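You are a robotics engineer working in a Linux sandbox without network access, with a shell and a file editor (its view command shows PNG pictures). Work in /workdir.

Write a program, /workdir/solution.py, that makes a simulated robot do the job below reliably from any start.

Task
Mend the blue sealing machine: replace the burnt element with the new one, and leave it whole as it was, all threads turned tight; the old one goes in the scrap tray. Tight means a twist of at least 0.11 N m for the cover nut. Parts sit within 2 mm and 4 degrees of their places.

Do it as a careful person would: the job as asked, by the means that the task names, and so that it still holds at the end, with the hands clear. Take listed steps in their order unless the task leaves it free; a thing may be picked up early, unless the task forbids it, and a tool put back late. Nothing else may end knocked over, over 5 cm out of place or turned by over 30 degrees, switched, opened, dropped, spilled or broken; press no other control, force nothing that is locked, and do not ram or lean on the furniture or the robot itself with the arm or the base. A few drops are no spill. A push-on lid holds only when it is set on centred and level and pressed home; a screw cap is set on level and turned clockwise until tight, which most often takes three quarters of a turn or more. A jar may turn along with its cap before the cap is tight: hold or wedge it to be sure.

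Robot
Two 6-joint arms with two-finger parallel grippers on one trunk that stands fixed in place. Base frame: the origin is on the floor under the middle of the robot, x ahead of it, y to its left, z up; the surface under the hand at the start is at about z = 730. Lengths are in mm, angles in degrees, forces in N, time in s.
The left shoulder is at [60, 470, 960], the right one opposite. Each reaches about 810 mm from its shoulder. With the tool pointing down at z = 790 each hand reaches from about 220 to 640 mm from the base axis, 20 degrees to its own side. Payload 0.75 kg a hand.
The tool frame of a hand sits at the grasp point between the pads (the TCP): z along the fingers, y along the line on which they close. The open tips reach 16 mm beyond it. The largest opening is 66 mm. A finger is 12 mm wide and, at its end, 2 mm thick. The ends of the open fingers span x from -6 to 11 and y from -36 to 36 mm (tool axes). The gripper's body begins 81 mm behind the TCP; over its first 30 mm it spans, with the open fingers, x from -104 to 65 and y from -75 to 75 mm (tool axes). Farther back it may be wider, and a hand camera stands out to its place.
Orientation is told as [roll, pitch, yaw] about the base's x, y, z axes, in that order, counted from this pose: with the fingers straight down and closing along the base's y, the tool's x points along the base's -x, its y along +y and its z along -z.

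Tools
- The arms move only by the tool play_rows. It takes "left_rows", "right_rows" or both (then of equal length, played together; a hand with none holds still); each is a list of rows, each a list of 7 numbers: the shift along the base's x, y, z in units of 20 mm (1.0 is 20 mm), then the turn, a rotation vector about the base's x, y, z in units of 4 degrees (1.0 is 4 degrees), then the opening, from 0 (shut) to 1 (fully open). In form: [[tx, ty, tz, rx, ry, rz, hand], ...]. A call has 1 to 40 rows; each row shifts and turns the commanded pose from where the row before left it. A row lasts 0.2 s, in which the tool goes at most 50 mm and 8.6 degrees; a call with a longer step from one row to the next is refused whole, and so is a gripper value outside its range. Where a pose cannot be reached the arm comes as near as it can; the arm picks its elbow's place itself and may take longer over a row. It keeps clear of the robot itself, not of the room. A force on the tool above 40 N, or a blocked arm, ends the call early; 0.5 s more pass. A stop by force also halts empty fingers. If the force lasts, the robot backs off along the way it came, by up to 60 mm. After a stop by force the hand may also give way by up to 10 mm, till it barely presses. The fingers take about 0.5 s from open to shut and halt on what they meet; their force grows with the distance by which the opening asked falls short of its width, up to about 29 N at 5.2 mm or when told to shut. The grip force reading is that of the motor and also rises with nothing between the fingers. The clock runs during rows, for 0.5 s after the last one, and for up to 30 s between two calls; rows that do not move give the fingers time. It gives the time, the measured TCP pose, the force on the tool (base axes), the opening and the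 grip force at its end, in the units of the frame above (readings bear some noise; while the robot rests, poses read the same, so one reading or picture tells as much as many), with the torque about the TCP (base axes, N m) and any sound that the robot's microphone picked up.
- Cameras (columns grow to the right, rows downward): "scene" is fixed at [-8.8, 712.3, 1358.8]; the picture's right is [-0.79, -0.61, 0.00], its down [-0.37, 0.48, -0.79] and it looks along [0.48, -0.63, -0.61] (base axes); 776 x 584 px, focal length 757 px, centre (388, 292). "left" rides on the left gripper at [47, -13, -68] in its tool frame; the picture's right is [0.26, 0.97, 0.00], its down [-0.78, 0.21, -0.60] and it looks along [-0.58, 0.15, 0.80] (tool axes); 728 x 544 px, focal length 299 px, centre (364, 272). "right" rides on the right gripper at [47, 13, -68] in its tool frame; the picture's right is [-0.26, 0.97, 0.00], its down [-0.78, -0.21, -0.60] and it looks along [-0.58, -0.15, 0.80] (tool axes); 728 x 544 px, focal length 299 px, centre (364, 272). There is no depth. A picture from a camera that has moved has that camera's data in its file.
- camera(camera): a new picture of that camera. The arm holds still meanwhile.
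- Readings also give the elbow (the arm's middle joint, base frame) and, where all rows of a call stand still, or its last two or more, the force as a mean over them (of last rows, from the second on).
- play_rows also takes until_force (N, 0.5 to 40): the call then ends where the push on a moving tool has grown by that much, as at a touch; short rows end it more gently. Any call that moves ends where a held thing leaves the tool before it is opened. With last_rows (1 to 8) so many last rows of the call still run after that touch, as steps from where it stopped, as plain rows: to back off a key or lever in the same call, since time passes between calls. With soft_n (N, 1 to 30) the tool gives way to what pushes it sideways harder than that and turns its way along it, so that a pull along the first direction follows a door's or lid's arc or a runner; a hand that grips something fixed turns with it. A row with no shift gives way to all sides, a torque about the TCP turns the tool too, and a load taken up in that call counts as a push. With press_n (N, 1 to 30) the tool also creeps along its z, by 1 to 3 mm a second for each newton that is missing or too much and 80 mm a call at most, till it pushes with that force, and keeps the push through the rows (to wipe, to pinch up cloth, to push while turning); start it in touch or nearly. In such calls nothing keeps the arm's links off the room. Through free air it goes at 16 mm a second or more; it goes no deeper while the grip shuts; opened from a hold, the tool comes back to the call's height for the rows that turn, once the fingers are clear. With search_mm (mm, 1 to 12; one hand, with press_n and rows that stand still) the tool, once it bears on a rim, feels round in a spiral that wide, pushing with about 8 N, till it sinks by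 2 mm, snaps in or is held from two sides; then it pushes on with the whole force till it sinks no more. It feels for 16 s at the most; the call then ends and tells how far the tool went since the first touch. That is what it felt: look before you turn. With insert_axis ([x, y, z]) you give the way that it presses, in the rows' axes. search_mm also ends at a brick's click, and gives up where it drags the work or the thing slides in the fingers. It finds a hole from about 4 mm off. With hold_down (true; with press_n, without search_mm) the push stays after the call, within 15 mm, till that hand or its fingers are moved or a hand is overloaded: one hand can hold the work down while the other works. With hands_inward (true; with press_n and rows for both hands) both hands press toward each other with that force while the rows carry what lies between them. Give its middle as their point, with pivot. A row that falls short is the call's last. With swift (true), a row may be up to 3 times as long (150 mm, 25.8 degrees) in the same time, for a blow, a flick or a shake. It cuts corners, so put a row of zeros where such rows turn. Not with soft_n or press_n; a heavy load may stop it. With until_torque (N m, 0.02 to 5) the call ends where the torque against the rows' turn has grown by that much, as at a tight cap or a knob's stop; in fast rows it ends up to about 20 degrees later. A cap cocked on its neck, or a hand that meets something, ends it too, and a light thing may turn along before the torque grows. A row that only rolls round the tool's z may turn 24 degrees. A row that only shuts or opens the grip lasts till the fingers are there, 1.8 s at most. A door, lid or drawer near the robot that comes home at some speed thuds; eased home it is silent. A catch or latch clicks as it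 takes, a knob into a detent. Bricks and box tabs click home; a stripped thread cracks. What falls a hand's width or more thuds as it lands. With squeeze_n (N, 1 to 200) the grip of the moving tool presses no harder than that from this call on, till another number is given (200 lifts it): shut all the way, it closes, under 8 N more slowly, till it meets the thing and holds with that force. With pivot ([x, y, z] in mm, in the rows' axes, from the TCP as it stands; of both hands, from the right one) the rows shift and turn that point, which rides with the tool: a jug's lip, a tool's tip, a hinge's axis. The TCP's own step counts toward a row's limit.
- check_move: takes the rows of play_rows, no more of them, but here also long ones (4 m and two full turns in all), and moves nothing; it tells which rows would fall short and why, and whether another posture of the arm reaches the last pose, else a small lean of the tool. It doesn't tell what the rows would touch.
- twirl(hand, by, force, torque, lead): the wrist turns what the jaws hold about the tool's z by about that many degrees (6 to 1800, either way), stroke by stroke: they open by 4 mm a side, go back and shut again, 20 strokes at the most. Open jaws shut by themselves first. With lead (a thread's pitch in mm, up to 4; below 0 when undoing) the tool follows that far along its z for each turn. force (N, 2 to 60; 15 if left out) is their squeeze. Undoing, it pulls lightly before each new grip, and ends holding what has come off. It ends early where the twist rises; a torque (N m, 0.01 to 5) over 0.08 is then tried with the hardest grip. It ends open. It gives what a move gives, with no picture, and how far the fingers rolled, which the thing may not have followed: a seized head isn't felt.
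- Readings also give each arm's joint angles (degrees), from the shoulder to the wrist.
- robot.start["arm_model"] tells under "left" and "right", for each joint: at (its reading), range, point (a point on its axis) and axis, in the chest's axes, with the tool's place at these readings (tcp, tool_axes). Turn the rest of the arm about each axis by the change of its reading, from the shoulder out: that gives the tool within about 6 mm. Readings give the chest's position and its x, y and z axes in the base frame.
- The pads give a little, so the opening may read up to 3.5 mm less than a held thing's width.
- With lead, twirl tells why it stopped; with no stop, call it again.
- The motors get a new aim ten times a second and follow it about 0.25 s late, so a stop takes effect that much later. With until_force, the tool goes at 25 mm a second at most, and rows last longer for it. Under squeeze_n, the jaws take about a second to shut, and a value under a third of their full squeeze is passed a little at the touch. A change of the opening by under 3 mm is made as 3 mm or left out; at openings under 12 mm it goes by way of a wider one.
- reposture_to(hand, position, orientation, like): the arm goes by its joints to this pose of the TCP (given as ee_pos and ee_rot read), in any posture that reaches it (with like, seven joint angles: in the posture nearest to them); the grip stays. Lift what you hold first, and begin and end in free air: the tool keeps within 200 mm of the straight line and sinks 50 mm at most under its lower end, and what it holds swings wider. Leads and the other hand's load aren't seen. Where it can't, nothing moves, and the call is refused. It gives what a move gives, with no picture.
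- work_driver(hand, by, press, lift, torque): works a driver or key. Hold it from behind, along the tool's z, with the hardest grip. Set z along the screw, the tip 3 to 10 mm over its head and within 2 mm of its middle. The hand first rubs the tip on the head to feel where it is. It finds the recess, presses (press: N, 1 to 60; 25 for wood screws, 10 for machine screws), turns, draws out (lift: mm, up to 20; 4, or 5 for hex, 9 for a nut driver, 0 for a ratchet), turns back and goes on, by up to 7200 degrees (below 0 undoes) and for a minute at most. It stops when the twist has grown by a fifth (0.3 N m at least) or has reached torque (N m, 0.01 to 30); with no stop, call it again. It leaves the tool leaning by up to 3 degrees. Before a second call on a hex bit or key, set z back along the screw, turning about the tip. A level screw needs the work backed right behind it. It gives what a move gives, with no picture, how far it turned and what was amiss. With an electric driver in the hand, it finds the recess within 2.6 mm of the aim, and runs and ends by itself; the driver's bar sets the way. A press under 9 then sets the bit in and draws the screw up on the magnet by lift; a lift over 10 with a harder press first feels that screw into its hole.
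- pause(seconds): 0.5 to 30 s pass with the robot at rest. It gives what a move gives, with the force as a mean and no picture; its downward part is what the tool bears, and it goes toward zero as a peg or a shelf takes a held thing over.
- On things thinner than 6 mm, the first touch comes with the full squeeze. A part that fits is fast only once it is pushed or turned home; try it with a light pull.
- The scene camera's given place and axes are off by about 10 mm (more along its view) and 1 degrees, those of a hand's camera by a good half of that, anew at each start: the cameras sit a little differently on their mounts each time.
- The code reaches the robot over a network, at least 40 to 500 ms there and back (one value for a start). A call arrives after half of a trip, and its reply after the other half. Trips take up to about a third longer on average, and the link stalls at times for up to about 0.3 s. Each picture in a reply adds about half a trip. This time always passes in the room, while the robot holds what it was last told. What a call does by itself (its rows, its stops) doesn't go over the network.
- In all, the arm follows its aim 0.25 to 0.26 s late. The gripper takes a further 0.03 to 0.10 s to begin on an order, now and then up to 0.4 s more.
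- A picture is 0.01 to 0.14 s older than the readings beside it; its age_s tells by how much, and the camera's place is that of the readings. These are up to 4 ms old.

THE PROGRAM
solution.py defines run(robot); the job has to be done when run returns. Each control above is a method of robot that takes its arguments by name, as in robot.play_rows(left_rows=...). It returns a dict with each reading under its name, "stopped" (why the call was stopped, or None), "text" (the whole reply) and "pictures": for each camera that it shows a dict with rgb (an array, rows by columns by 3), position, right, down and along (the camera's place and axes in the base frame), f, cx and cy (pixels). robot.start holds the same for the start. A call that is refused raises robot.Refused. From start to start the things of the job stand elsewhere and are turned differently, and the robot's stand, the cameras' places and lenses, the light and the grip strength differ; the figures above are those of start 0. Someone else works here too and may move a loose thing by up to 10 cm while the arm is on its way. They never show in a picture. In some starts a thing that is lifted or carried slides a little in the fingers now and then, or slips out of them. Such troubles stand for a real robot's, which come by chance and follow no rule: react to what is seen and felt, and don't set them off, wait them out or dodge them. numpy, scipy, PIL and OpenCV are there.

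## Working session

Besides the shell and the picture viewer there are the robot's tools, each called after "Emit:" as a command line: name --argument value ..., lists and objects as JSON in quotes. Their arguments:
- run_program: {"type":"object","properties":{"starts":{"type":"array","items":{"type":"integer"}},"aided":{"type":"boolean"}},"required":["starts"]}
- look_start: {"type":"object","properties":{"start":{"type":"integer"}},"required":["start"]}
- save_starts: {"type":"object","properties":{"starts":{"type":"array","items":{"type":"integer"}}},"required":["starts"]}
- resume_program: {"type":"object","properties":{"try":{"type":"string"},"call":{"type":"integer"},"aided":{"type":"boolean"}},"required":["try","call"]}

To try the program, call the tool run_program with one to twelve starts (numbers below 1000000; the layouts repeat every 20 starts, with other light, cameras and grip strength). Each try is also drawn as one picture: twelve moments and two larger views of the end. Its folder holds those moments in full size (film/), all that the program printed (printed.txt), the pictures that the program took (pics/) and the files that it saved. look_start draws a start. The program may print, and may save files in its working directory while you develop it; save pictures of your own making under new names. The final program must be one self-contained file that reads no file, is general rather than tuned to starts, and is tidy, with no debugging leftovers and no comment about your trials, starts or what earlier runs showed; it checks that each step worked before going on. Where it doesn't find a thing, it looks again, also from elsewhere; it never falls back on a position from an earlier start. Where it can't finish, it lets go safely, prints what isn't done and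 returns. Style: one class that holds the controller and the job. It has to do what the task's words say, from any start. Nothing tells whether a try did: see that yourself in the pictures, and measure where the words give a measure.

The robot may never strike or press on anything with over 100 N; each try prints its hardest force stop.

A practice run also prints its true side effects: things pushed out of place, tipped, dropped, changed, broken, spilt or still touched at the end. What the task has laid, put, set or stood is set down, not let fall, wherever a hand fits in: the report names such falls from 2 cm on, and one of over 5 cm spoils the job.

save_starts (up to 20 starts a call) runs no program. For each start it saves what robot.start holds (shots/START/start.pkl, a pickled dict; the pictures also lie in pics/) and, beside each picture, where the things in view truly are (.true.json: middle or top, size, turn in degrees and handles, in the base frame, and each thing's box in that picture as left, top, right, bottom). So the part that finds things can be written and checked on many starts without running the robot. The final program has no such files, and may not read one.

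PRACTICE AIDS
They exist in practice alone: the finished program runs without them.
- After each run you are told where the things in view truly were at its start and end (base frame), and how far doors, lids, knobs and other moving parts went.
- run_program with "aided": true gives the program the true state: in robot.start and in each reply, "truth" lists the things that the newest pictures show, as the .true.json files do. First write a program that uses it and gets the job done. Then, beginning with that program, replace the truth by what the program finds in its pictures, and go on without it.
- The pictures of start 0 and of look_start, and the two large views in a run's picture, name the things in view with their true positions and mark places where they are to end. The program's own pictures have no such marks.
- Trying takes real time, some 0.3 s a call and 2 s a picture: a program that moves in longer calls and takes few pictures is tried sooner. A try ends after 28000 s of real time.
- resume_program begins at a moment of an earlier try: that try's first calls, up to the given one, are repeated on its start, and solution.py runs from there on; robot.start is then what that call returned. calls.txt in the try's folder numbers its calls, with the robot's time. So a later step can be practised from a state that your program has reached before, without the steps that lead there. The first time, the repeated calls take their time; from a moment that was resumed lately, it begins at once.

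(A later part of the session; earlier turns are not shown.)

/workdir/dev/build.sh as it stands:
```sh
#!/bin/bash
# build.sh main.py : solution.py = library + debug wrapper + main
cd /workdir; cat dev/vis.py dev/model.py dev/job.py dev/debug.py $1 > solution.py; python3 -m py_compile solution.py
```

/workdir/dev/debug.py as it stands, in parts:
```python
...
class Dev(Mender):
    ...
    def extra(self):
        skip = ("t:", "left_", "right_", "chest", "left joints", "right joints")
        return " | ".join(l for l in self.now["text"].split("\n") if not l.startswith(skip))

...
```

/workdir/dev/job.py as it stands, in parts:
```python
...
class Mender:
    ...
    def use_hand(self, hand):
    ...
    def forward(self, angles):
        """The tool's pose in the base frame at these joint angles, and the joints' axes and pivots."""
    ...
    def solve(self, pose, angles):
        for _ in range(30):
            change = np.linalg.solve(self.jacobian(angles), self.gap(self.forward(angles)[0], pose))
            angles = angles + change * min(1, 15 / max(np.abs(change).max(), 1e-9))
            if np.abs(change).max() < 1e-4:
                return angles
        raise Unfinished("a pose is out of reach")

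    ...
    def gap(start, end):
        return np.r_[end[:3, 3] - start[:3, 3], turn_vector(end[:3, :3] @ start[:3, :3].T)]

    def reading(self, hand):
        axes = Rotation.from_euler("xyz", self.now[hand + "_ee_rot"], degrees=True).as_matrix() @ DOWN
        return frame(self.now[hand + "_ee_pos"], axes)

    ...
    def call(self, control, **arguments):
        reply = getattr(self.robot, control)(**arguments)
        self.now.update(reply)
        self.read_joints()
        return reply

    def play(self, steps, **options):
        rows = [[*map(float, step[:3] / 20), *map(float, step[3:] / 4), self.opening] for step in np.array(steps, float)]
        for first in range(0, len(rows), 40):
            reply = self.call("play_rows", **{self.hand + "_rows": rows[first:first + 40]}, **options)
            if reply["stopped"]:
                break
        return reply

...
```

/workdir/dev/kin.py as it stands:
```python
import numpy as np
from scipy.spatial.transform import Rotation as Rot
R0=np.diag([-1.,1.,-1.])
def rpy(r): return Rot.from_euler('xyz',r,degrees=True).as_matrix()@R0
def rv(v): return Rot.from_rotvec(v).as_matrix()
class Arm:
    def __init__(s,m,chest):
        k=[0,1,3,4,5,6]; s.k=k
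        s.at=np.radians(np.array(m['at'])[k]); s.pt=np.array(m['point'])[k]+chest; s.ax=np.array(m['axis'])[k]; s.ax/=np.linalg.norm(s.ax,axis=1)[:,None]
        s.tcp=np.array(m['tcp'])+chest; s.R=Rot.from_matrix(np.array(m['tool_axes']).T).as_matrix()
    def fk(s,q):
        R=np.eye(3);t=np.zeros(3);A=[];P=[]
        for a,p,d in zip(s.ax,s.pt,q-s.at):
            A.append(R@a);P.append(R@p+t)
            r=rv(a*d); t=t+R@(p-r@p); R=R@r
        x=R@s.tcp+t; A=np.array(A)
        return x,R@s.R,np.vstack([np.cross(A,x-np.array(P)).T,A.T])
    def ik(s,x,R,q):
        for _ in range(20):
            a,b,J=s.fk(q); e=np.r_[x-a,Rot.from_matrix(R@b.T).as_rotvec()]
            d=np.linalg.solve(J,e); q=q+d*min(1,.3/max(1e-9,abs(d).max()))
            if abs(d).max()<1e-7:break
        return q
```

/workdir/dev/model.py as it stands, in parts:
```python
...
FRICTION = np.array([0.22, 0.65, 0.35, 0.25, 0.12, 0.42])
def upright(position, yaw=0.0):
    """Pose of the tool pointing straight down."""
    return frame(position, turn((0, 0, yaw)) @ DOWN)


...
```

```bash
cd /workdir
cat > /tmp/t.py <<'EOF'
import sys;sys.path.insert(0,'dev')
from kin import *
import pickle
np.set_printoptions(precision=2,suppress=True,linewidth=200)
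print([pickle.load(open(f'shots/{st}/start.pkl','rb'))['left_ee_rot'] for st in range(20)])
for st in (0,4):
  s=pickle.load(open(f'shots/{st}/start.pkl','rb')); L=pickle.load(open(f'runs/003_start{st}/log.pkl','rb'))
  A=Arm(s['arm_model']['left'],np.array([0,0,960.]))
  pc=np.array(s['left_ee_pos']);Rc=rpy([0,0,0]); D=[];T=[]
  for n,k,o in L:
    if n!='play_rows' or 'left_rows' not in k:continue
    for r in k['left_rows']:
        pc=pc+20*np.array(r[:3]);Rc=rv(np.radians(4*np.array(r[3:6])))@Rc
    q=np.radians(np.array(o['left_joint angles'])[A.k]); x,R,J=A.fk(q)
    p=np.array(o['left_ee_pos']);Rm=rpy(o['left_ee_rot'])
    qm=A.ik(p,Rm,q);qc=A.ik(pc,Rc,q); D.append(np.degrees(qc-qm)); T.append(o['t'])
  print(np.array(D[9:22]).T)
EOF
python3 /tmp/t.py
cat > dev/m1.py <<'EOF'
def run(robot):
    m=Dev(robot); m.use_hand('left'); m.verbose=False
    P=[380,190,930]
    o=m.call('reposture_to',hand='left',position=P,orientation=[0,0,0],like=m.now['left_joint angles']); print(o['t'],o['left_ee_pos'],o['left_ee_rot'],m.extra())
    cmd=upright(P); qc=m.solve(cmd,m.angles); print(qc-m.angles)
    def go(path,tag=None):
        nonlocal cmd,qc
        st=[]
        for q in path:
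            p=m.forward(q)[0]; st.append(m.gap(cmd,p)); cmd=p; qc=q
        m.play(st+[np.zeros(6)]*2); return qc-m.angles
    E=np.eye(6); D=[]
    for d in [1,1,1,-1,-1,-1,-1,-1,-1,-1,1,1,1,1]:
        D.append(np.r_[go([qc+E[5]*d*20*k for k in (1,2)]),qc[5]])
    print(np.array(D).T)
    q0=qc.copy()
    for j in range(6):
        f=FRICTION[j]; D=[]
        go([q0-E[j]*2]); 
        for k in range(-20,6): D.append((go([q0+E[j]*k*.1]),m.angles[j]-q0[j])[1])
        print('stair',j,np.diff(D).round(2))
        go([q0])
    rng=np.random.default_rng(0)
    for amp,n in ((2.5,10),(4,16),(3,24)):
        D=[]
        for t in range(6):
            go([q0+rng.uniform(-2,2,6)])
            D.append(go([q0+FRICTION*amp*(1-k/n)*(-1)**k for k in range(n+1)])); D[-1]=np.r_[D[-1],m.reading('left')[:3,3]]
        print('dither',amp,n,np.mean(D,0),np.std(D,0))
EOF
dev/build.sh dev/m1.py
```

```text
[[0.3, 0.9, -0.1], [0.2, 1.0, 0.0], [0.3, 1.0, 0.0], [0.0, 0.8, 0.0], [0.2, 1.2, -0.1], [0.3, 1.1, 0.0], [0.2, 1.0, -0.1], [1.8, 1.1, -0.3], [1.1, 0.8, -0.3], [0.3, 0.9, 0.0], [1.2, 0.6, -0.4], [0.4, 1.0, -0.1], [0.2, 0.9, -0.1], [0.0, 0.9, 0.0], [0.3, 0.9, -0.1], [0.1, 1.0, 0.0], [0.3, 1.1, 0.1], [0.1, 1.0, 0.0], [1.3, 0.8, -0.3], [1.2, 0.7, -0.3]]
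[[ 0.41  0.15 -0.   -0.14 -0.02  0.24  0.38  0.32  0.29  0.23  0.29  0.18 -0.  ]
 [ 0.2  -0.11  0.05 -0.02 -0.32 -0.43 -0.33 -0.16  0.06 -0.01 -0.25 -0.56 -0.73]
 [-0.78 -0.16 -0.4  -0.48 -0.05 -0.11 -0.24 -0.48 -0.54 -0.33 -0.21  0.29 -0.06]
 [-0.08  0.07 -0.09  0.02  0.09 -0.08  0.1   0.11  0.04  0.01 -0.15  0.12  0.09]
 [-0.56 -0.96 -0.95 -0.69 -0.77 -0.88 -0.83 -0.59 -0.85 -0.85 -0.64 -1.07 -0.63]
 [ 0.54 -0.48 -0.27 -0.44  0.34  0.77  0.64  0.47  0.66  0.72  0.05 -0.67 -0.54]]
[[ 0.21 -0.04 -0.27 -0.31 -0.08  0.19  0.26  0.31  0.27  0.13  0.22  0.18 -0.  ]
 [ 0.58  0.24  0.24  0.31  0.08 -0.06  0.17  0.36  0.44  0.43 -0.   -0.35 -0.67]
 [-1.01 -0.48 -0.47 -0.56 -0.13  0.04 -0.32 -0.65 -0.78 -0.88 -0.17 -0.11  0.03]
 [-0.26 -0.14  0.09  0.14 -0.09 -0.28 -0.03 -0.12 -0.1  -0.02 -0.11  0.02 -0.05]
 [-0.9  -1.29 -1.29 -1.16 -1.22 -1.26 -1.12 -0.96 -0.68 -0.68 -0.85 -0.98 -0.93]
 [ 0.32 -0.08 -0.6  -0.67  0.55  0.81  0.18  0.26  0.2   0.33 -0.24 -0.43 -0.38]]
```

Emit:
run_program --starts '[0,5]'

```text
start 0: the program crashed; ended at 259 s after 197 calls; force stops 0; side effects: none; picture: runs/006_start0/film.png
truly, at the start (base frame, mm): new element middle [265.0, 300.0, 756.0], turned -90.0 degrees; non-stick cover middle [380.0, 190.0, 803.0], turned -90.0 degrees; terminal cap middle [380.0, 278.0, 815.0], turned -90.0 degrees; terminal cap middle [380.0, 102.0, 815.0], turned -90.0 degrees; cover nut middle [352.0, 232.0, 807.0], turned -90.0 degrees; cover nut middle [408.0, 148.0, 807.0], turned -90.0 degrees; burnt element middle [380.0, 190.0, 805.0], turned -90.0 degrees; scrap tray top [260.0, 20.0, 744.0], turned -90.0 degrees; blue sealing machine middle [376.0, 190.0, 794.0], turned -90.0 degrees; sealer repair work board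 middle [305.0, 170.0, 742.0], turned -90.0 degrees; sealing machine arm middle [380.0, -62.0, 843.0], turned to 178.0 degrees (shut 0.0, open 178.0)
truly, at the end (base frame, mm): new element middle [265.0, 300.0, 756.0], turned -90.0 degrees; non-stick cover middle [380.0, 190.0, 803.0], turned -90.0 degrees; terminal cap middle [380.0, 278.0, 815.0], turned -90.0 degrees; terminal cap middle [380.0, 102.0, 815.0], turned -90.0 degrees; cover nut middle [352.0, 232.0, 807.0], turned -90.0 degrees; cover nut middle [408.0, 148.0, 807.0], turned -90.0 degrees; burnt element middle [380.0, 190.0, 805.0], turned -90.0 degrees; blue sealing machine middle [376.0, 190.0, 794.0], turned -90.0 degrees; sealer repair work board middle [305.0, 170.0, 742.0], turned -90.0 degrees; scrap tray middle [260.0, 20.0, 751.0], turned -90.0 degrees; sealing machine arm middle [380.0, -62.0, 843.0], turned to 178.0 degrees (shut 0.0, open 178.0); sealer repair leaflet middle [647.0, 193.0, 863.0], turned -79.0 degrees
truly, parts that move: sealing machine arm turns from 0 (shut) to 178 (open) degrees: 178 at the start, 178 to 178 on the way, 178 at the end
  0.04    0.03    0.05    0.09   -0.05    0.16   -0.11    0.01   -0.01    0.1    -0.05    0.05   -0.12]
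 [   0.53    0.68    0.33   -0.67   -0.35   -0.18   -0.21   -0.32   -0.47   -0.22    0.46    0.44    0.17    0.65]
 [  81.12  121.12  161.12  121.12   81.12   41.12    1.12  -38.88  -78.88 -118.88  -78.88  -38.88    1.12   41.12]]
stair 0 [-0.01 -0.    0.01  0.01  0.01  0.01  0.01  0.19  0.11  0.08  0.11  0.18  0.09  0.15  0.1   0.02 -0.    0.21  0.02  0.18  0.05  0.24  0.15  0.13  0.13]
stair 1 [-0.08 -0.01 -0.04  0.01 -0.01 -0.05  0.01 -0.05  0.05 -0.    0.01  0.02 -0.01  0.09 -0.01  0.03  0.19  0.08  0.35 -0.03  0.1   0.08  0.1   0.33  0.06]
stair 2 [-0.06 -0.02 -0.01  0.14  0.01  0.16  0.28  0.05  0.02  0.01 -0.01  0.03  0.24  0.05  0.27  0.1   0.12 -0.03  0.03 -0.04 -0.03  0.09  0.28  0.05  0.27]
stair 3 [-0.07  0.    0.    0.    0.31  0.    0.   -0.    0.24  0.   -0.   -0.    0.31  0.   -0.02  0.24  0.06  0.22  0.    0.16  0.15  0.    0.23 -0.08  0.08]
stair 4 [-0.01  0.5  -0.07 -0.01 -0.    0.12  0.    0.4   0.01  0.02  0.    0.26  0.13  0.01  0.    0.09  0.25 -0.01  0.16 -0.08  0.08  0.42  0.05 -0.01  0.29]
stair 5 [-0.14  0.    0.02  0.01  0.05 -0.   -0.15 -0.    0.    0.1   0.   -0.    0.93 -0.07  0.    0.11  0.    0.38  0.01 -0.01 -0.    0.11  0.08  0.01 -0.01]
dither 2.5 10 [ -0.3   -1.51   0.39   0.05  -0.9   -0.15 377.18 189.77 920.78] [0.08 0.14 0.07 0.06 0.15 0.12 0.76 0.39 1.08]
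Traceback (most recent call last):
  File "solution.py", line 569, in run
    D.append(go([q0+FRICTION*amp*(1-k/n)*(-1)**k for k in range(n+1)])); D[-1]=np.r_[D[-1],m.reading('left')[:3,3]]
             ~~^^^^^^^^^^^^^^^^^^^^^^^^^^^^^^^^^^^^^^^^^^^^^^^^^^^^^^^
  File "solution.py", line 552, in go
    m.play(st+[np.zeros(6)]*2); return qc-m.angles
    ~~~~~~^^^^^^^^^^^^^^^^^^^^
  File "solution.py", line 396, in play
    reply = self.call("play_rows", **{self.hand + "_rows": rows[first:first + 40]}, **options)
  File "solution.py", line 388, in call
    reply = getattr(self.robot, control)(**arguments)
Refused: row 2 steps farther than a row can; nothing moved

start 5: the program crashed; ended at 300 s after 197 calls; force stops 0; side effects: none; picture: runs/006_start5/film.png
truly, at the start (base frame, mm): new element middle [265.0, 300.0, 756.0], turned -90.0 degrees; non-stick cover middle [380.0, 190.0, 803.0], turned -90.0 degrees; terminal cap middle [380.0, 278.0, 815.0], turned -90.0 degrees; terminal cap middle [380.0, 102.0, 815.0], turned -90.0 degrees; cover nut middle [352.0, 232.0, 807.0], turned -90.0 degrees; cover nut middle [408.0, 148.0, 807.0], turned -90.0 degrees; burnt element middle [380.0, 190.0, 805.0], turned -90.0 degrees; blue sealing machine middle [376.0, 190.0, 794.0], turned -90.0 degrees; sealer repair work board middle [305.0, 170.0, 742.0], turned -90.0 degrees; sealer repair leaflet middle [636.0, 186.0, 863.0], turned -82.0 degrees; sealing machine arm middle [380.0, -62.0, 843.0], turned to 178.0 degrees (shut 0.0, open 178.0)
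truly, at the end (base frame, mm): new element middle [265.0, 300.0, 756.0], turned -90.0 degrees; non-stick cover middle [380.0, 190.0, 803.0], turned -90.0 degrees; terminal cap middle [380.0, 278.0, 815.0], turned -90.0 degrees; terminal cap middle [380.0, 102.0, 815.0], turned -90.0 degrees; cover nut middle [352.0, 232.0, 807.0], turned -90.0 degrees; cover nut middle [408.0, 148.0, 807.0], turned -90.0 degrees; burnt element middle [380.0, 190.0, 805.0], turned -90.0 degrees; blue sealing machine middle [376.0, 190.0, 794.0], turned -90.0 degrees; sealer repair work board middle [305.0, 170.0, 742.0], turned -90.0 degrees; scrap tray middle [260.0, 20.0, 751.0], turned -90.0 degrees; sealing machine arm middle [380.0, -62.0, 843.0], turned to 178.0 degrees (shut 0.0, open 178.0); sealer repair leaflet middle [636.0, 186.0, 863.0], turned -82.0 degrees
truly, parts that move: sealing machine arm turns from 0 (shut) to 178 (open) degrees: 178 at the start, 178 to 178 on the way, 178 at the end
 -0.15   -0.06   -0.09   -0.08   -0.03   -0.07   -0.15    0.15    0.19    0.21   -0.23   -0.16   -0.16]
 [   0.32    0.2     0.53   -0.45   -0.49   -0.36   -0.1    -0.05   -0.28   -0.3     0.33    0.76    0.38    0.26]
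 [  81.14  121.14  161.14  121.14   81.14   41.14    1.14  -38.86  -78.86 -118.86  -78.86  -38.86    1.14   41.14]]
stair 0 [-0.01  0.01 -0.04  0.01  0.08  0.11  0.07  0.14  0.09  0.14  0.2   0.06  0.12  0.09  0.14  0.11  0.01  0.13  0.09  0.28  0.1   0.    0.06  0.06  0.06]
stair 1 [-0.02 -0.02 -0.01 -0.04 -0.02 -0.   -0.02  0.02  0.02 -0.03  0.    0.1   0.28 -0.02  0.21  0.08  0.01  0.31  0.11  0.07  0.02  0.    0.34 -0.01  0.01]
stair 2 [ 0.01  0.01 -0.02  0.01  0.02  0.   -0.04  0.06  0.27  0.05  0.3   0.03  0.03 -0.01 -0.03  0.25  0.18  0.28  0.02  0.12 -0.1   0.13 -0.02  0.03  0.03]
stair 3 [-0.    0.   -0.    0.    0.    0.32 -0.    0.08 -0.    0.35  0.   -0.    0.08  0.    0.24 -0.   -0.    0.43 -0.    0.   -0.    0.4   0.   -0.   -0.08]
stair 4 [-0.3   0.   -0.02  0.13  0.    0.08  0.04  0.14  0.3   0.   -0.01  0.39 -0.01 -0.02  0.21 -0.01  0.39 -0.01 -0.    0.25 -0.01  0.1   0.01 -0.02  0.33]
stair 5 [ 0.01 -0.01  0.01  0.01  0.01  0.    0.    0.46  0.   -0.01  0.4   0.04  0.01  0.    0.01  0.    0.39 -0.   -0.   -0.01  0.33 -0.06  0.2   0.18 -0.01]
dither 2.5 10 [ -0.32  -1.5    0.42   0.03  -1.04  -0.22 376.78 189.82 921.03] [0.13 0.11 0.16 0.1  0.13 0.13 0.89 0.85 0.87]
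Traceback (most recent call last):
  File "solution.py", line 569, in run
    D.append(go([q0+FRICTION*amp*(1-k/n)*(-1)**k for k in range(n+1)])); D[-1]=np.r_[D[-1],m.reading('left')[:3,3]]
             ~~^^^^^^^^^^^^^^^^^^^^^^^^^^^^^^^^^^^^^^^^^^^^^^^^^^^^^^^
  File "solution.py", line 552, in go
    m.play(st+[np.zeros(6)]*2); return qc-m.angles
    ~~~~~~^^^^^^^^^^^^^^^^^^^^
  File "solution.py", line 396, in play
    reply = self.call("play_rows", **{self.hand + "_rows": rows[first:first + 40]}, **options)
  File "solution.py", line 388, in call
    reply = getattr(self.robot, control)(**arguments)
Refused: row 2 steps farther than a row can; nothing moved
```

```bash
cd /workdir; ls dev runs; cat dev/build.sh; cat dev/vis.py
```

```text
dev:
base0.py
build.sh
crop.py
debug.py
fingerfit.py
job.py
kin.py
m1.py
model.py
mont.py
tools.py
vis.py

runs:
002_start1
003_start0
003_start4
003_start7
004_start0
005_start0
006_start0
006_start5
#!/bin/bash
# build.sh main.py : solution.py = library + debug wrapper + main
cd /workdir; cat dev/vis.py dev/model.py dev/job.py dev/debug.py $1 > solution.py; python3 -m py_compile solution.py
import cv2
import numpy as np
from scipy.spatial import ConvexHull
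from scipy.spatial.transform import Rotation


def turn(vector):
    """Rotation matrix of a rotation vector in degrees."""
    return Rotation.from_rotvec(vector, degrees=True).as_matrix()


def turn_vector(matrix):
    return Rotation.from_matrix(matrix).as_rotvec(degrees=True)


def frame(position=(0, 0, 0), axes=None):
    pose = np.eye(4)
    pose[:3, 3] = position
    if axes is not None:
        pose[:3, :3] = axes
    return pose


def nudge(step):
    """Pose of a six-vector: a shift in mm and a rotation vector in degrees."""
    return frame(step[:3], turn(step[3:]))


def as_step(pose):
    return np.r_[pose[:3, 3], turn_vector(pose[:3, :3])]


def inverse(pose):
    return frame(-pose[:3, :3].T @ pose[:3, 3], pose[:3, :3].T)


def apply(pose, points):
    return np.asarray(points, float) @ pose[:3, :3].T + pose[:3, 3]


def unit(vectors):
    return vectors / np.maximum(np.linalg.norm(vectors, axis=-1, keepdims=True), 1e-12)


def solid(corners, colour=None, keep=None, hides=True, spacing=1.5):
    """A convex body: its faces, and points along its edges that may show as its outline."""
    corners = np.asarray(corners, float)
    hull = ConvexHull(corners)
    samples = []
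    for face, neighbours in enumerate(hull.neighbors):
        for k, other in enumerate(neighbours):
            first, second = hull.equations[face, :3], hull.equations[other, :3]
            if other < face or first @ second > 1 - 1e-7:
                continue
            a, b = corners[np.delete(hull.simplices[face], k)]
            length = np.linalg.norm(b - a)
            count = int(np.ceil(length / spacing))
            for t in (np.arange(count) + 0.5) / count:
                samples.append([*(a + t * (b - a)), *((b - a) / length), *first, *second, length / count / spacing])
    samples = np.array(samples)
    samples = samples[samples[:, 12] > 0.05]
    if keep is not None:
        samples = samples[keep(*samples[:, :3].T)]
    return {"planes": np.unique(hull.equations.round(6), axis=0), "samples": samples,
            "colour": colour, "hides": hides}


def box(low, high, radius=0.0):
    low, high = np.array(low, float) + radius, np.array(high, float) - radius
    arc = np.radians(np.linspace(0, 90, 5))
    octant = np.array([[np.cos(a) * np.cos(b), np.sin(a) * np.cos(b), np.sin(b)] for a in arc for b in arc])
    signs = np.array([[x, y, z] for x in (-1, 1) for y in (-1, 1) for z in (-1, 1)])
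    points = [np.where(sign < 0, low, high) + radius * octant * sign for sign in signs]
    return np.unique(np.vstack(points).round(6), axis=0)


def lathe(profile, at=(0, 0), sides=40):
    angles = np.arange(sides) * 2 * np.pi / sides
    return [[at[0] + r * np.cos(a), at[1] + r * np.sin(a), z] for r, z in profile for a in angles]


def project(view, points):
    return points[..., :2] / np.maximum(points[..., 2:], 1e-3) * view["f"] + view["centre"]


def rays(view, pixels):
    flat = (np.asarray(pixels, float) - view["centre"]) / view["f"]
    return np.concatenate([flat, np.ones_like(flat[..., :1])], axis=-1)


def hidden(shape, pose, points):
    """Which of the points (camera frame) lie behind or within the shape."""
    back = inverse(pose)
    eye, normals, offsets = back[:3, 3], shape["planes"][:, :3], shape["planes"][:, 3]
    rate = (apply(back, points) - eye) @ normals.T
    rate[np.abs(rate) < 1e-9] = 1e-9
    cross = -(normals @ eye + offsets) / rate
    enter = np.where(rate < 0, cross, 0).max(axis=1)
    leave = np.where(rate > 0, cross, 1).min(axis=1)
    return np.maximum(enter, 0) < np.minimum(leave, 1)


def outline(view, shape, pose, scene):
    """The visible outline of a shape: body points, pixels, outward normals and weights."""
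    s = shape["samples"]
    sight = inverse(pose)[:3, 3] - s[:, :3]
    s = s[((s[:, 6:9] * sight).sum(1) > 0) != ((s[:, 9:12] * sight).sum(1) > 0)]
    points = apply(pose, s[:, :3])
    pixels = project(view, points)
    inside = (points[:, 2] > 10) & (pixels > 5).all(1) & (pixels < view["size"] - 6).all(1)
    s, points, pixels = s[inside], points[inside], pixels[inside]
    along = project(view, points + 0.1 * s[:, 3:6] @ pose[:3, :3].T) - pixels
    normals = unit(along[:, ::-1] * [1, -1])
    plane = np.cross(points, s[:, 3:6] @ pose[:3, :3].T)
    plane *= np.sign((plane * ((s[:, 6:9] + s[:, 9:12]) @ pose[:3, :3].T)).sum(1))[:, None]
    normals *= np.sign((normals * plane[:, :2]).sum(1))[:, None]
    weights = s[:, 12] * np.minimum(np.linalg.norm(along, axis=1) * 4, 1)
    seen = np.ones(len(s), bool)
    for side in (-3, 3):
        probes = rays(view, pixels + side * normals) * (points[:, 2:] * 0.975 - 1)
        for other, other_pose in scene:
            if other is not shape and other["hides"] and seen.any():
                seen[seen] = ~hidden(other, other_pose, probes[seen])
    return s[seen, :3], pixels[seen], normals[seen], weights[seen]


def shade(rgb, colour):
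    """How much pixels look like a colour; a step of 1 is a clear edge."""
    r, g, b = np.moveaxis(rgb, -1, 0)
    total = r + g + b + 25
    if colour == "blue":
        return np.clip((b - r) / total / 0.2, -0.1, 1)
    if colour == "red":
        return np.clip(((r - g) / total - 0.12) / 0.16, 0, 1)
    if colour == "yellow":
        return np.clip(((g - b) / total - 0.09) / 0.1, 0, 1)
    if colour == "brown":
        return np.clip((r - b) / total / 0.13, 0, 1)
    if colour == "dark":
        return -np.log(total + 40) / 0.6
    if colour == "light":
        return np.log(b + 15) / 0.4
    return 1 - shade(rgb, colour[4:])


def find_edges(view, pixels, normals, colour, reach):
    """Distance along each normal to the edge of the colour, and how clear that edge is."""
    steps = np.arange(-2 * reach - 8, 2 * reach + 9) / 2
    across = normals[:, ::-1] * [1, -1]
    grid = (pixels[:, None] + steps[None, :, None] * normals[:, None]).astype(np.float32)
    profile = sum(cv2.remap(view["rgb"], grid + (side * across[:, None]).astype(np.float32), None,
                            cv2.INTER_LINEAR, borderMode=cv2.BORDER_REPLICATE) for side in (-1, 0, 1)) / 3
    sums = np.cumsum(shade(profile, colour), axis=1)
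    middle = np.arange(8, len(steps) - 8)
    drop = (sums[:, middle - 1] - sums[:, middle - 6] - sums[:, middle + 5] + sums[:, middle]) / 5
    best = np.argmax(drop * np.exp(-0.5 * (steps[middle] / (1.2 * reach)) ** 2), axis=1)
    rows = np.arange(len(pixels))[:, None]
    clear = drop[rows[:, 0], best]
    at = middle[best]
    for _ in range(2):
        window = profile[rows, at[:, None] + np.arange(-4, 5)]
        change = np.diff(window, axis=1)
        rate = np.maximum((change * (window[:, -1:] - window[:, :1])).sum(2), 0) ** 2 + 1e-9
        offsets = steps[at] + (rate * np.arange(-3.5, 4)).sum(1) / rate.sum(1) / 2
        at = np.clip(np.rint((offsets - steps[0]) * 2).astype(int), 4, len(steps) - 5)
    return offsets, np.clip((clear - 0.2) / 0.4, 0, 1)


def fit(view, bodies, poses, mean, covariance, reaches):
    """Lays the outlines of bodies on the edges of a picture.

    poses(x) gives each body's pose in the camera frame; mean and covariance are what is known of x.
    Returns the new mean and covariance, and for each body the outline expected and the share of it found.
    """
    x, known = mean.copy(), np.linalg.inv(covariance)
    for reach in reaches:
        placed = poses(x)
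        moved = [poses(x + step) for step in 1e-3 * np.eye(len(x))]
        scene = [(shape, pose) for body, pose in zip(bodies, placed) for shape in body]
        gaps, slopes, lengths, weights, owners = [], [], [], [], []
        for index, body in enumerate(bodies):
            for shape in body:
                if shape["colour"] is None:
                    continue
                points, pixels, normals, length = outline(view, shape, placed[index], scene)
                if len(points):
                    gap, clear = find_edges(view, pixels, normals, shape["colour"], reach)
                    shifts = [project(view, apply(other[index], points)) - pixels for other in moved]
                    slopes.append((np.array(shifts) * normals).sum(2).T / 1e-3)
                    gaps.append(gap)
                    lengths.append(length)
                    weights.append(length * clear)
                    owners.append(np.full(len(gap), index))
        if not gaps:
            return mean, covariance, np.zeros((len(bodies), 2))
        gaps, slopes, lengths, weights, owners = map(np.concatenate, (gaps, slopes, lengths, weights, owners))
        step, scale = np.zeros(len(x)), max(0.7, reach / 3)
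        for _ in range(8):
            misses = gaps - slopes @ step
            trust = weights / (1 + (misses / scale) ** 2) ** 1.5 / scale
            information = known + slopes.T @ (slopes * trust[:, None])
            step = np.linalg.solve(information, slopes.T @ (trust * gaps) + known @ (mean - x))
        x = x + step
    found = np.bincount(owners, weights * (np.abs(misses) < 1.3), len(bodies))
    expected = np.bincount(owners, lengths, len(bodies))
    return x, np.linalg.inv(information), np.c_[expected, found / np.maximum(expected, 1e-9)]


def blobs(mask, least):
    """Pixel lists of the patches of a mask, largest first."""
    count, labels, stats, _ = cv2.connectedComponentsWithStats(mask.astype(np.uint8))
    order = [k for k in np.argsort(-stats[:, 4]) if k and stats[k, 4] >= least]
    return [np.argwhere(labels == k)[:, ::-1] for k in order[:12]]


def on_level(view, camera, pixels, height):
    """Where the rays through pixels meet a level plane."""
    directions = rays(view, pixels) @ camera[:3, :3].T
    return camera[:3, 3] + directions * ((height - camera[2, 3]) / np.minimum(directions[..., 2:], -1e-3))


def sample(view, image, camera, points):
    """Values of an image at the places where it shows points; 0 outside."""
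    pixels = project(view, apply(inverse(camera), points)).clip(-9, 9999).astype(np.float32)
    return cv2.remap(image.astype(np.float32), pixels, None, cv2.INTER_LINEAR)
```

```bash
cd /workdir; cat dev/model.py dev/job.py dev/debug.py dev/m1.py
```

```text
# Machine frame: origin on the work board under the middle of the sealer, y away from its hinge, z up.
# A part's frame has its origin in the middle of its underside.
BOARD_Z = 740.0
DECK, PLATE, BED, STRIP = 57.0, 59.0, 63.0, 67.0
STUDS = [(-28.0, 42.0), (28.0, -42.0)]
POSTS = [(0.0, 88.0), (0.0, -88.0)]

MACHINE = [
    solid(box((-40, -135, 0), (40, 135, DECK), 4), "blue", keep=lambda x, y, z: z > 8),
    solid(box((-21, -137, DECK), (21, -115, 109))),
    solid(box((-16, -385, 86), (16, -115, 110))),
    solid(box((-51, -102, 18), (-40, -78, 42))),
    solid(box((-7, -98, DECK), (7, 98, BED))),
]
SHAPES = {
    "nut": [solid(lathe([(11, 0), (11, 16)]), "dark")],
    "cap": [solid(lathe([(8, 0), (8, 14), (7, 15)]), "red")],
    "cover": [solid(box((-38, -70, 0), (38, 70, 2)), "not blue",
                    keep=lambda x, y, z: (abs(y) > 69.9) & (abs(x) > 12) & (abs(x) < 34)),
              solid(box((-10, -70, 2), (10, 70, 13)))],
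    "old": [solid(box((-7, -98, 0), (7, 98, 4)))],
    "new": [solid(box((-7, -98, 0), (7, 98, 4)), "light")],
}
HOMES = {
    "nut 0": frame((*STUDS[0], PLATE)), "nut 1": frame((*STUDS[1], PLATE)),
    "cap 0": frame((*POSTS[0], STRIP)), "cap 1": frame((*POSTS[1], STRIP)),
    "cover": frame((0, 0, DECK)), "old": frame((0, 0, BED)),
}

TIP = 16.0
FINGER_END = [(-3.4, 0.26, TIP), (6.5, 0.26, TIP), (6.9, 1.5, TIP), (-3.4, 1.5, TIP),
              (-6.7, 0.26, -14), (9.0, 0.26, -14), (13.2, 13.75, -14), (-6.7, 13.75, -14)]
FINGER_ROOT = [(-6.7, 0.26, -14), (9.0, 0.26, -14), (13.2, 13.75, -14), (-6.7, 13.75, -14),
               (-12, 0.26, -60), (14, 0.26, -60), (26, 36, -45), (-12, 36, -45)]
FINGERS = [[solid(np.array(FINGER_END) * (1, side, 1), "dark",
                  keep=lambda x, y, z: (z > -13.9) & ((x > 0) | (abs(y) < 0.3))),
            solid(np.array(FINGER_ROOT) * (1, side, 1))] for side in (-1, 1)]

DOWN = np.diag([-1.0, 1.0, -1.0])
JOINTS = [0, 1, 3, 4, 5, 6]
FRICTION = np.array([0.22, 0.65, 0.35, 0.25, 0.12, 0.42])


def upright(position, yaw=0.0):
    """Pose of the tool pointing straight down."""
    return frame(position, turn((0, 0, yaw)) @ DOWN)


def as_view(picture):
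    axes = Rotation.from_matrix(np.array([picture[k] for k in ("right", "down", "along")]).T).as_matrix()
    return {"rgb": picture["rgb"].astype(np.float32), "f": picture["f"], "pose": frame(picture["position"], axes),
            "centre": np.array([picture["cx"], picture["cy"]]) - 0.5, "size": np.array(picture["rgb"].shape[1::-1])}


def spot_machine(view, camera):
    """A rough pose of the sealer in the base frame and its score, from its red caps and blue body."""
    red, blue = (cv2.blur(shade(view["rgb"], colour), (3, 3)) for colour in ("red", "blue"))
    ends = [(x, y, DECK) for x in (-30, -18, 18, 30) for y in (-105, -85, 80, 95, 110, 125)]
    lever = [(x, y, 100) for x in (-12, 12) for y in (-135, -150, -165, -180)]
    bare = [(x, y, 65) for x in (-20, 0, 20) for y in (-50, -25, 0, 25, 50)] + [(0, 230, 100), (0, 260, 100)]
    caps = [(*post, 78) for post in POSTS]
    best = (0.0, None)
    yaws = turn([(0, 0, yaw) for yaw in range(0, 360, 2)])
    for patch in blobs(red > 0.6, 25):
        seen = on_level(view, camera, patch.mean(0), BOARD_Z + 77) * (1, 1, 0) + (0, 0, BOARD_Z)
        for post in POSTS:
            middles = seen - yaws @ (*post, 0)
            score = 0.0
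            for image, points, worth in ((blue, ends, 1), (blue, lever, 0.5), (blue, bare, -1), (red, caps, 0.6)):
                places = middles[:, None] + np.einsum("kij,nj->kni", yaws, points)
                score = score + worth * sample(view, image, camera, places).mean(1)
            k = int(np.argmax(cv2.blur(np.tile(score, 3)[None], (3, 1))[0, len(yaws):-len(yaws)]))
            if score[k] > best[0]:
                best = (float(score[k]), frame(middles[k], yaws[k]))
    return best


class Unfinished(Exception):
    pass


class Mender:
    def __init__(self, robot):
        self.robot = robot
        self.now = dict(robot.start)
        self.hand = "left"
        self.opening = 1.0
        self.parts = {name: pose.copy() for name, pose in HOMES.items()}
        self.held = None
        self.lag = np.zeros(6)
        self.base = np.eye(4)
        self.belief = np.zeros(18)
        self.doubt = np.diag(np.r_[[1.5, 1.5, 1.5, 3, 3, 3], [3.5, 3.5, 7, 0.4, 0.4, 0.4], [25, 25, 5, 0.3, 0.3, 5]] ** 2)
        self.looked_from = None

    # ---- the arm ----

    def use_hand(self, hand):
        self.hand = hand
        model = self.robot.start["arm_model"][hand]
        chest = np.array(self.robot.start["chest position"])
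        self.rest = np.array(model["at"])[JOINTS]
        self.pivots = np.array(model["point"])[JOINTS] + chest
        self.axes = unit(np.array(model["axis"])[JOINTS])
        self.home = frame(model["tcp"] + chest, Rotation.from_matrix(np.array(model["tool_axes"]).T).as_matrix())
        side = 1 if hand == "left" else -1
        self.mount = frame((47.5, -12.5 * side, -68),
                           Rotation.from_euler("ZYX", (90 - 14.85 * side, 0, -36.62), degrees=True).as_matrix())
        self.read_joints()

    def forward(self, angles):
        """The tool's pose in the base frame at these joint angles, and the joints' axes and pivots."""
        pose, axes, pivots = np.eye(4), [], []
        for axis, pivot, rotation in zip(self.axes, self.pivots, turn(self.axes * (angles - self.rest)[:, None])):
            axes.append(pose[:3, :3] @ axis)
            pivots.append(apply(pose, pivot))
            pose = pose @ frame(pivot - rotation @ pivot, rotation)
        return pose @ self.home, np.array(axes), np.array(pivots)

    def jacobian(self, angles):
        pose, axes, pivots = self.forward(angles)
        return np.vstack([np.radians(np.cross(axes, pose[:3, 3] - pivots).T), axes.T])

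    def solve(self, pose, angles):
        for _ in range(30):
            change = np.linalg.solve(self.jacobian(angles), self.gap(self.forward(angles)[0], pose))
            angles = angles + change * min(1, 15 / max(np.abs(change).max(), 1e-9))
            if np.abs(change).max() < 1e-4:
                return angles
        raise Unfinished("a pose is out of reach")

    @staticmethod
    def gap(start, end):
        return np.r_[end[:3, 3] - start[:3, 3], turn_vector(end[:3, :3] @ start[:3, :3].T)]

    def reading(self, hand):
        axes = Rotation.from_euler("xyz", self.now[hand + "_ee_rot"], degrees=True).as_matrix() @ DOWN
        return frame(self.now[hand + "_ee_pos"], axes)

    def read_joints(self):
        self.angles = self.solve(self.reading(self.hand), np.array(self.now[self.hand + "_joint angles"])[JOINTS])

    @property
    def width(self):
        return self.now[self.hand + "_width"]

    def tool(self, belief=None):
        """The true pose of the tool in the machine frame."""
        belief = self.belief if belief is None else belief
        return inverse(self.base @ nudge(belief[12:18])) @ self.forward(self.angles + belief[:6])[0]

    def camera_in_tool(self, belief):
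        return self.mount @ nudge(belief[6:12])

    def angles_for(self, pose, near):
        """The joint readings at which the tool truly has this pose in the machine frame."""
        offsets = self.belief[:6]
        return self.solve(self.base @ nudge(self.belief[12:18]) @ pose, near + offsets) - offsets

    def call(self, control, **arguments):
        reply = getattr(self.robot, control)(**arguments)
        self.now.update(reply)
        self.read_joints()
        return reply

    def play(self, steps, **options):
        rows = [[*map(float, step[:3] / 20), *map(float, step[3:] / 4), self.opening] for step in np.array(steps, float)]
        for first in range(0, len(rows), 40):
            reply = self.call("play_rows", **{self.hand + "_rows": rows[first:first + 40]}, **options)
            if reply["stopped"]:
                break
        return reply

    def follow(self, path, **options):
        """Drives the joints along a path, leading each one by its friction."""
        start, lag = self.angles, self.lag
        last, command = start, self.forward(start)[0]
        steps = []
        for angles in path:
            change = angles - last
            lag = lag + (np.sign(change) * FRICTION - lag) * np.minimum(np.abs(change) / 0.06, 1)
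            pose = self.forward(angles + lag - self.lag)[0]
            steps.append(self.gap(command, pose))
            last, command = angles, pose
        reply = self.play(steps + [np.zeros(6)] * 2, **options)
        self.lag = np.clip(lag + path[-1] - self.angles, -FRICTION, FRICTION)
        return reply

    def move(self, pose, pace=25.0, **options):
        """A straight move of the tool, at most pace mm a row."""
        start = self.tool()
        step = self.gap(start, pose)
        count = int(np.ceil(1.5 * max(np.linalg.norm(step[:3]) / pace, np.linalg.norm(step[3:]) / 6, 0.1)))
        path = [self.angles]
        for t in np.arange(1, count + 1) / count:
            part = step * t * t * (3 - 2 * t)
            path.append(self.angles_for(frame(start[:3, 3] + part[:3], turn(part[3:]) @ start[:3, :3]), path[-1]))
        return self.follow(path[1:], **options)

    def settle(self, pose, within=0.6, height=1.0, tries=8):
        for _ in range(tries):
            miss = self.gap(self.tool(), pose)
            if np.linalg.norm(miss[:2]) < within and abs(miss[2]) < height and np.abs(miss[3:]).max() < within:
                return True
            self.move(pose)
        return False

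    def grip(self, width, **options):
        self.opening = float(np.clip(width / 66, 0, 1))
        return self.play([np.zeros(6)] * 3, **options)

    # ---- seeing ----

    def picture(self, camera):
        return as_view(self.robot.camera(camera=camera)["pictures"][camera])

    def look(self, name=None, doubt=(3, 3, 0.3, 0.3, 0.3, 3), reaches=(8, 5, 3, 3), view=None):
        """Corrects the belief about arm, camera and sealer, and the pose of one part, from a hand picture."""
        view = view or self.picture(self.hand)
        names = list(self.parts)
        jaws = [frame((0, side * self.width / 2, 0)) for side in (-1, 1)]

        def poses(x):
            from_tool = inverse(self.camera_in_tool(x))
            from_machine = from_tool @ inverse(self.tool(x))
            placed = [from_machine] + [from_tool @ jaw for jaw in jaws]
            for other in names:
                pose = (from_tool if other == self.held else from_machine) @ self.parts[other]
                placed.append(pose @ nudge(x[18:]) if other == name else pose)
            return placed

        moved = 0 if self.looked_from is None else np.abs(self.angles - self.looked_from)[:5].max()
        self.looked_from = self.angles
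        covariance = np.diag(np.r_[[0.02 + 0.012 * moved] * 6, np.full(12, 0.003), doubt] ** 2)
        covariance[:18, :18] += self.doubt
        bodies = [MACHINE, *FINGERS] + [self.shapes(other, other == name) for other in names]
        x, covariance, found = fit(view, bodies, poses, np.r_[self.belief, np.zeros(6)], covariance, reaches)
        self.debug(view, bodies, poses(x), found, x, covariance, name)
        self.belief, self.doubt = x[:18], covariance[:18, :18]
        if name:
            self.parts[name] = self.parts[name] @ nudge(x[18:])
        return found

    def shapes(self, name, wanted):
        body = SHAPES[name.split()[0]]
        at_home = name != self.held and name in HOMES and np.abs(self.parts[name] - HOMES[name]).max() < 1
        return body if wanted or at_home else [{**shape, "colour": None} for shape in body]

    def debug(self, *arguments):
        pass

    def calibrate(self):
        view = self.picture("scene")
        score, self.base = spot_machine(view, view["pose"])
        hand, other = ("left", "right") if self.base[1, 3] > 0 else ("right", "left")
        self.use_hand(other)
        self.move(inverse(self.base) @ upright((330, 470 if other == "left" else -470, 1040)), 30)
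        self.use_hand(hand)
        self.lag = np.zeros(6)
        self.move(upright((10, 0, 210)), 30)
        view = self.picture(hand)
        score, seen = spot_machine(view, view["pose"])
        self.base = frame(seen[:3, 3], self.base[:3, :3])
        self.look(view=view, reaches=(30, 24, 16, 10, 6, 4, 3))
        for y, z, yaw, width in ((0, 150, 0, 66), (-20, 150, 80, 30), (0, 150, 0, 20), (20, 150, -80, 45), (0, 130, -30, 66)):
            self.opening = width / 66
            self.move(upright((0, y, z), yaw))
            self.look(reaches=(16, 10, 6, 4, 3, 3))


import pickle as _pickle
from PIL import Image as _Image
np.set_printoptions(precision=2, suppress=True, linewidth=200)


class Dev(Mender):
    shots = 0
    verbose = True

    def truth(self, name):
        return [(t["centre"], t["yaw"], t["tilt"]) for t in self.now.get("truth", []) if name in t["name"] and "centre" in t]

    def say(self, tag=""):
        h, n = self.hand, self.now
        tool = self.tool()
        print(f"{tag} t={n['t']} p={tool[:3, 3]} r={turn_vector(tool[:3, :3] @ DOWN.T)} F={n[h + '_contact_force']} M={n[h + '_moment']} w={self.width} g={n[h + '_gripper_force']} {n['stopped'] or ''}")

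    def extra(self):
        skip = ("t:", "left_", "right_", "chest", "left joints", "right joints")
        return " | ".join(l for l in self.now["text"].split("\n") if not l.startswith(skip))

    def picture(self, camera):
        reply = self.robot.camera(camera=camera)
        if "truth" in reply:
            self.now["truth"] = reply["truth"]
        return as_view(reply["pictures"][camera])

    def debug(self, view, bodies, placed, found, x, covariance, name):
        Dev.shots += 1
        before = self.tool()
        change = self.gap(before, self.tool(x))
        if self.verbose:
            print(f"look {Dev.shots} {name} found={' '.join('%d:%.2f' % tuple(f) for f in found)} dtool={change} part={x[18:]}")
        image = cv2.resize(view["rgb"], None, fx=2, fy=2, interpolation=cv2.INTER_CUBIC).clip(0, 255).astype(np.uint8)
        scene = [(s, p) for b, p in zip(bodies, placed) for s in b]
        for shape, pose in scene:
            if shape["colour"]:
                for p in outline(view, shape, pose, scene)[1]:
                    cv2.circle(image, tuple(np.rint((p * 2 + .5) * 16).astype(int)), 10, (0, 255, 0), -1, cv2.LINE_AA, 4)
        _Image.fromarray(image).save(f"look{Dev.shots:03d}.jpg", quality=88)
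        state = {k: v for k, v in self.__dict__.items() if k not in ("robot", "now")}
        state["now"] = {k: v for k, v in self.now.items() if k != "pictures"}
        _pickle.dump({"view": {**view, "rgb": view["rgb"].astype(np.uint8)}, "state": state, "x": x, "name": name, "placed": placed},
                     open(f"look{Dev.shots:03d}.pkl", "wb"))
def run(robot):
    m=Dev(robot); m.use_hand('left'); m.verbose=False
    P=[380,190,930]
    o=m.call('reposture_to',hand='left',position=P,orientation=[0,0,0],like=m.now['left_joint angles']); print(o['t'],o['left_ee_pos'],o['left_ee_rot'],m.extra())
    cmd=upright(P); qc=m.solve(cmd,m.angles); print(qc-m.angles)
    def go(path,tag=None):
        nonlocal cmd,qc
        st=[]
        for q in path:
            p=m.forward(q)[0]; st.append(m.gap(cmd,p)); cmd=p; qc=q
        m.play(st+[np.zeros(6)]*2); return qc-m.angles
    E=np.eye(6); D=[]
    for d in [1,1,1,-1,-1,-1,-1,-1,-1,-1,1,1,1,1]:
        D.append(np.r_[go([qc+E[5]*d*20*k for k in (1,2)]),qc[5]])
    print(np.array(D).T)
    q0=qc.copy()
    for j in range(6):
        f=FRICTION[j]; D=[]
        go([q0-E[j]*2]); 
        for k in range(-20,6): D.append((go([q0+E[j]*k*.1]),m.angles[j]-q0[j])[1])
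        print('stair',j,np.diff(D).round(2))
        go([q0])
    rng=np.random.default_rng(0)
    for amp,n in ((2.5,10),(4,16),(3,24)):
        D=[]
        for t in range(6):
            go([q0+rng.uniform(-2,2,6)])
            D.append(go([q0+FRICTION*amp*(1-k/n)*(-1)**k for k in range(n+1)])); D[-1]=np.r_[D[-1],m.reading('left')[:3,3]]
        print('dither',amp,n,np.mean(D,0),np.std(D,0))
```

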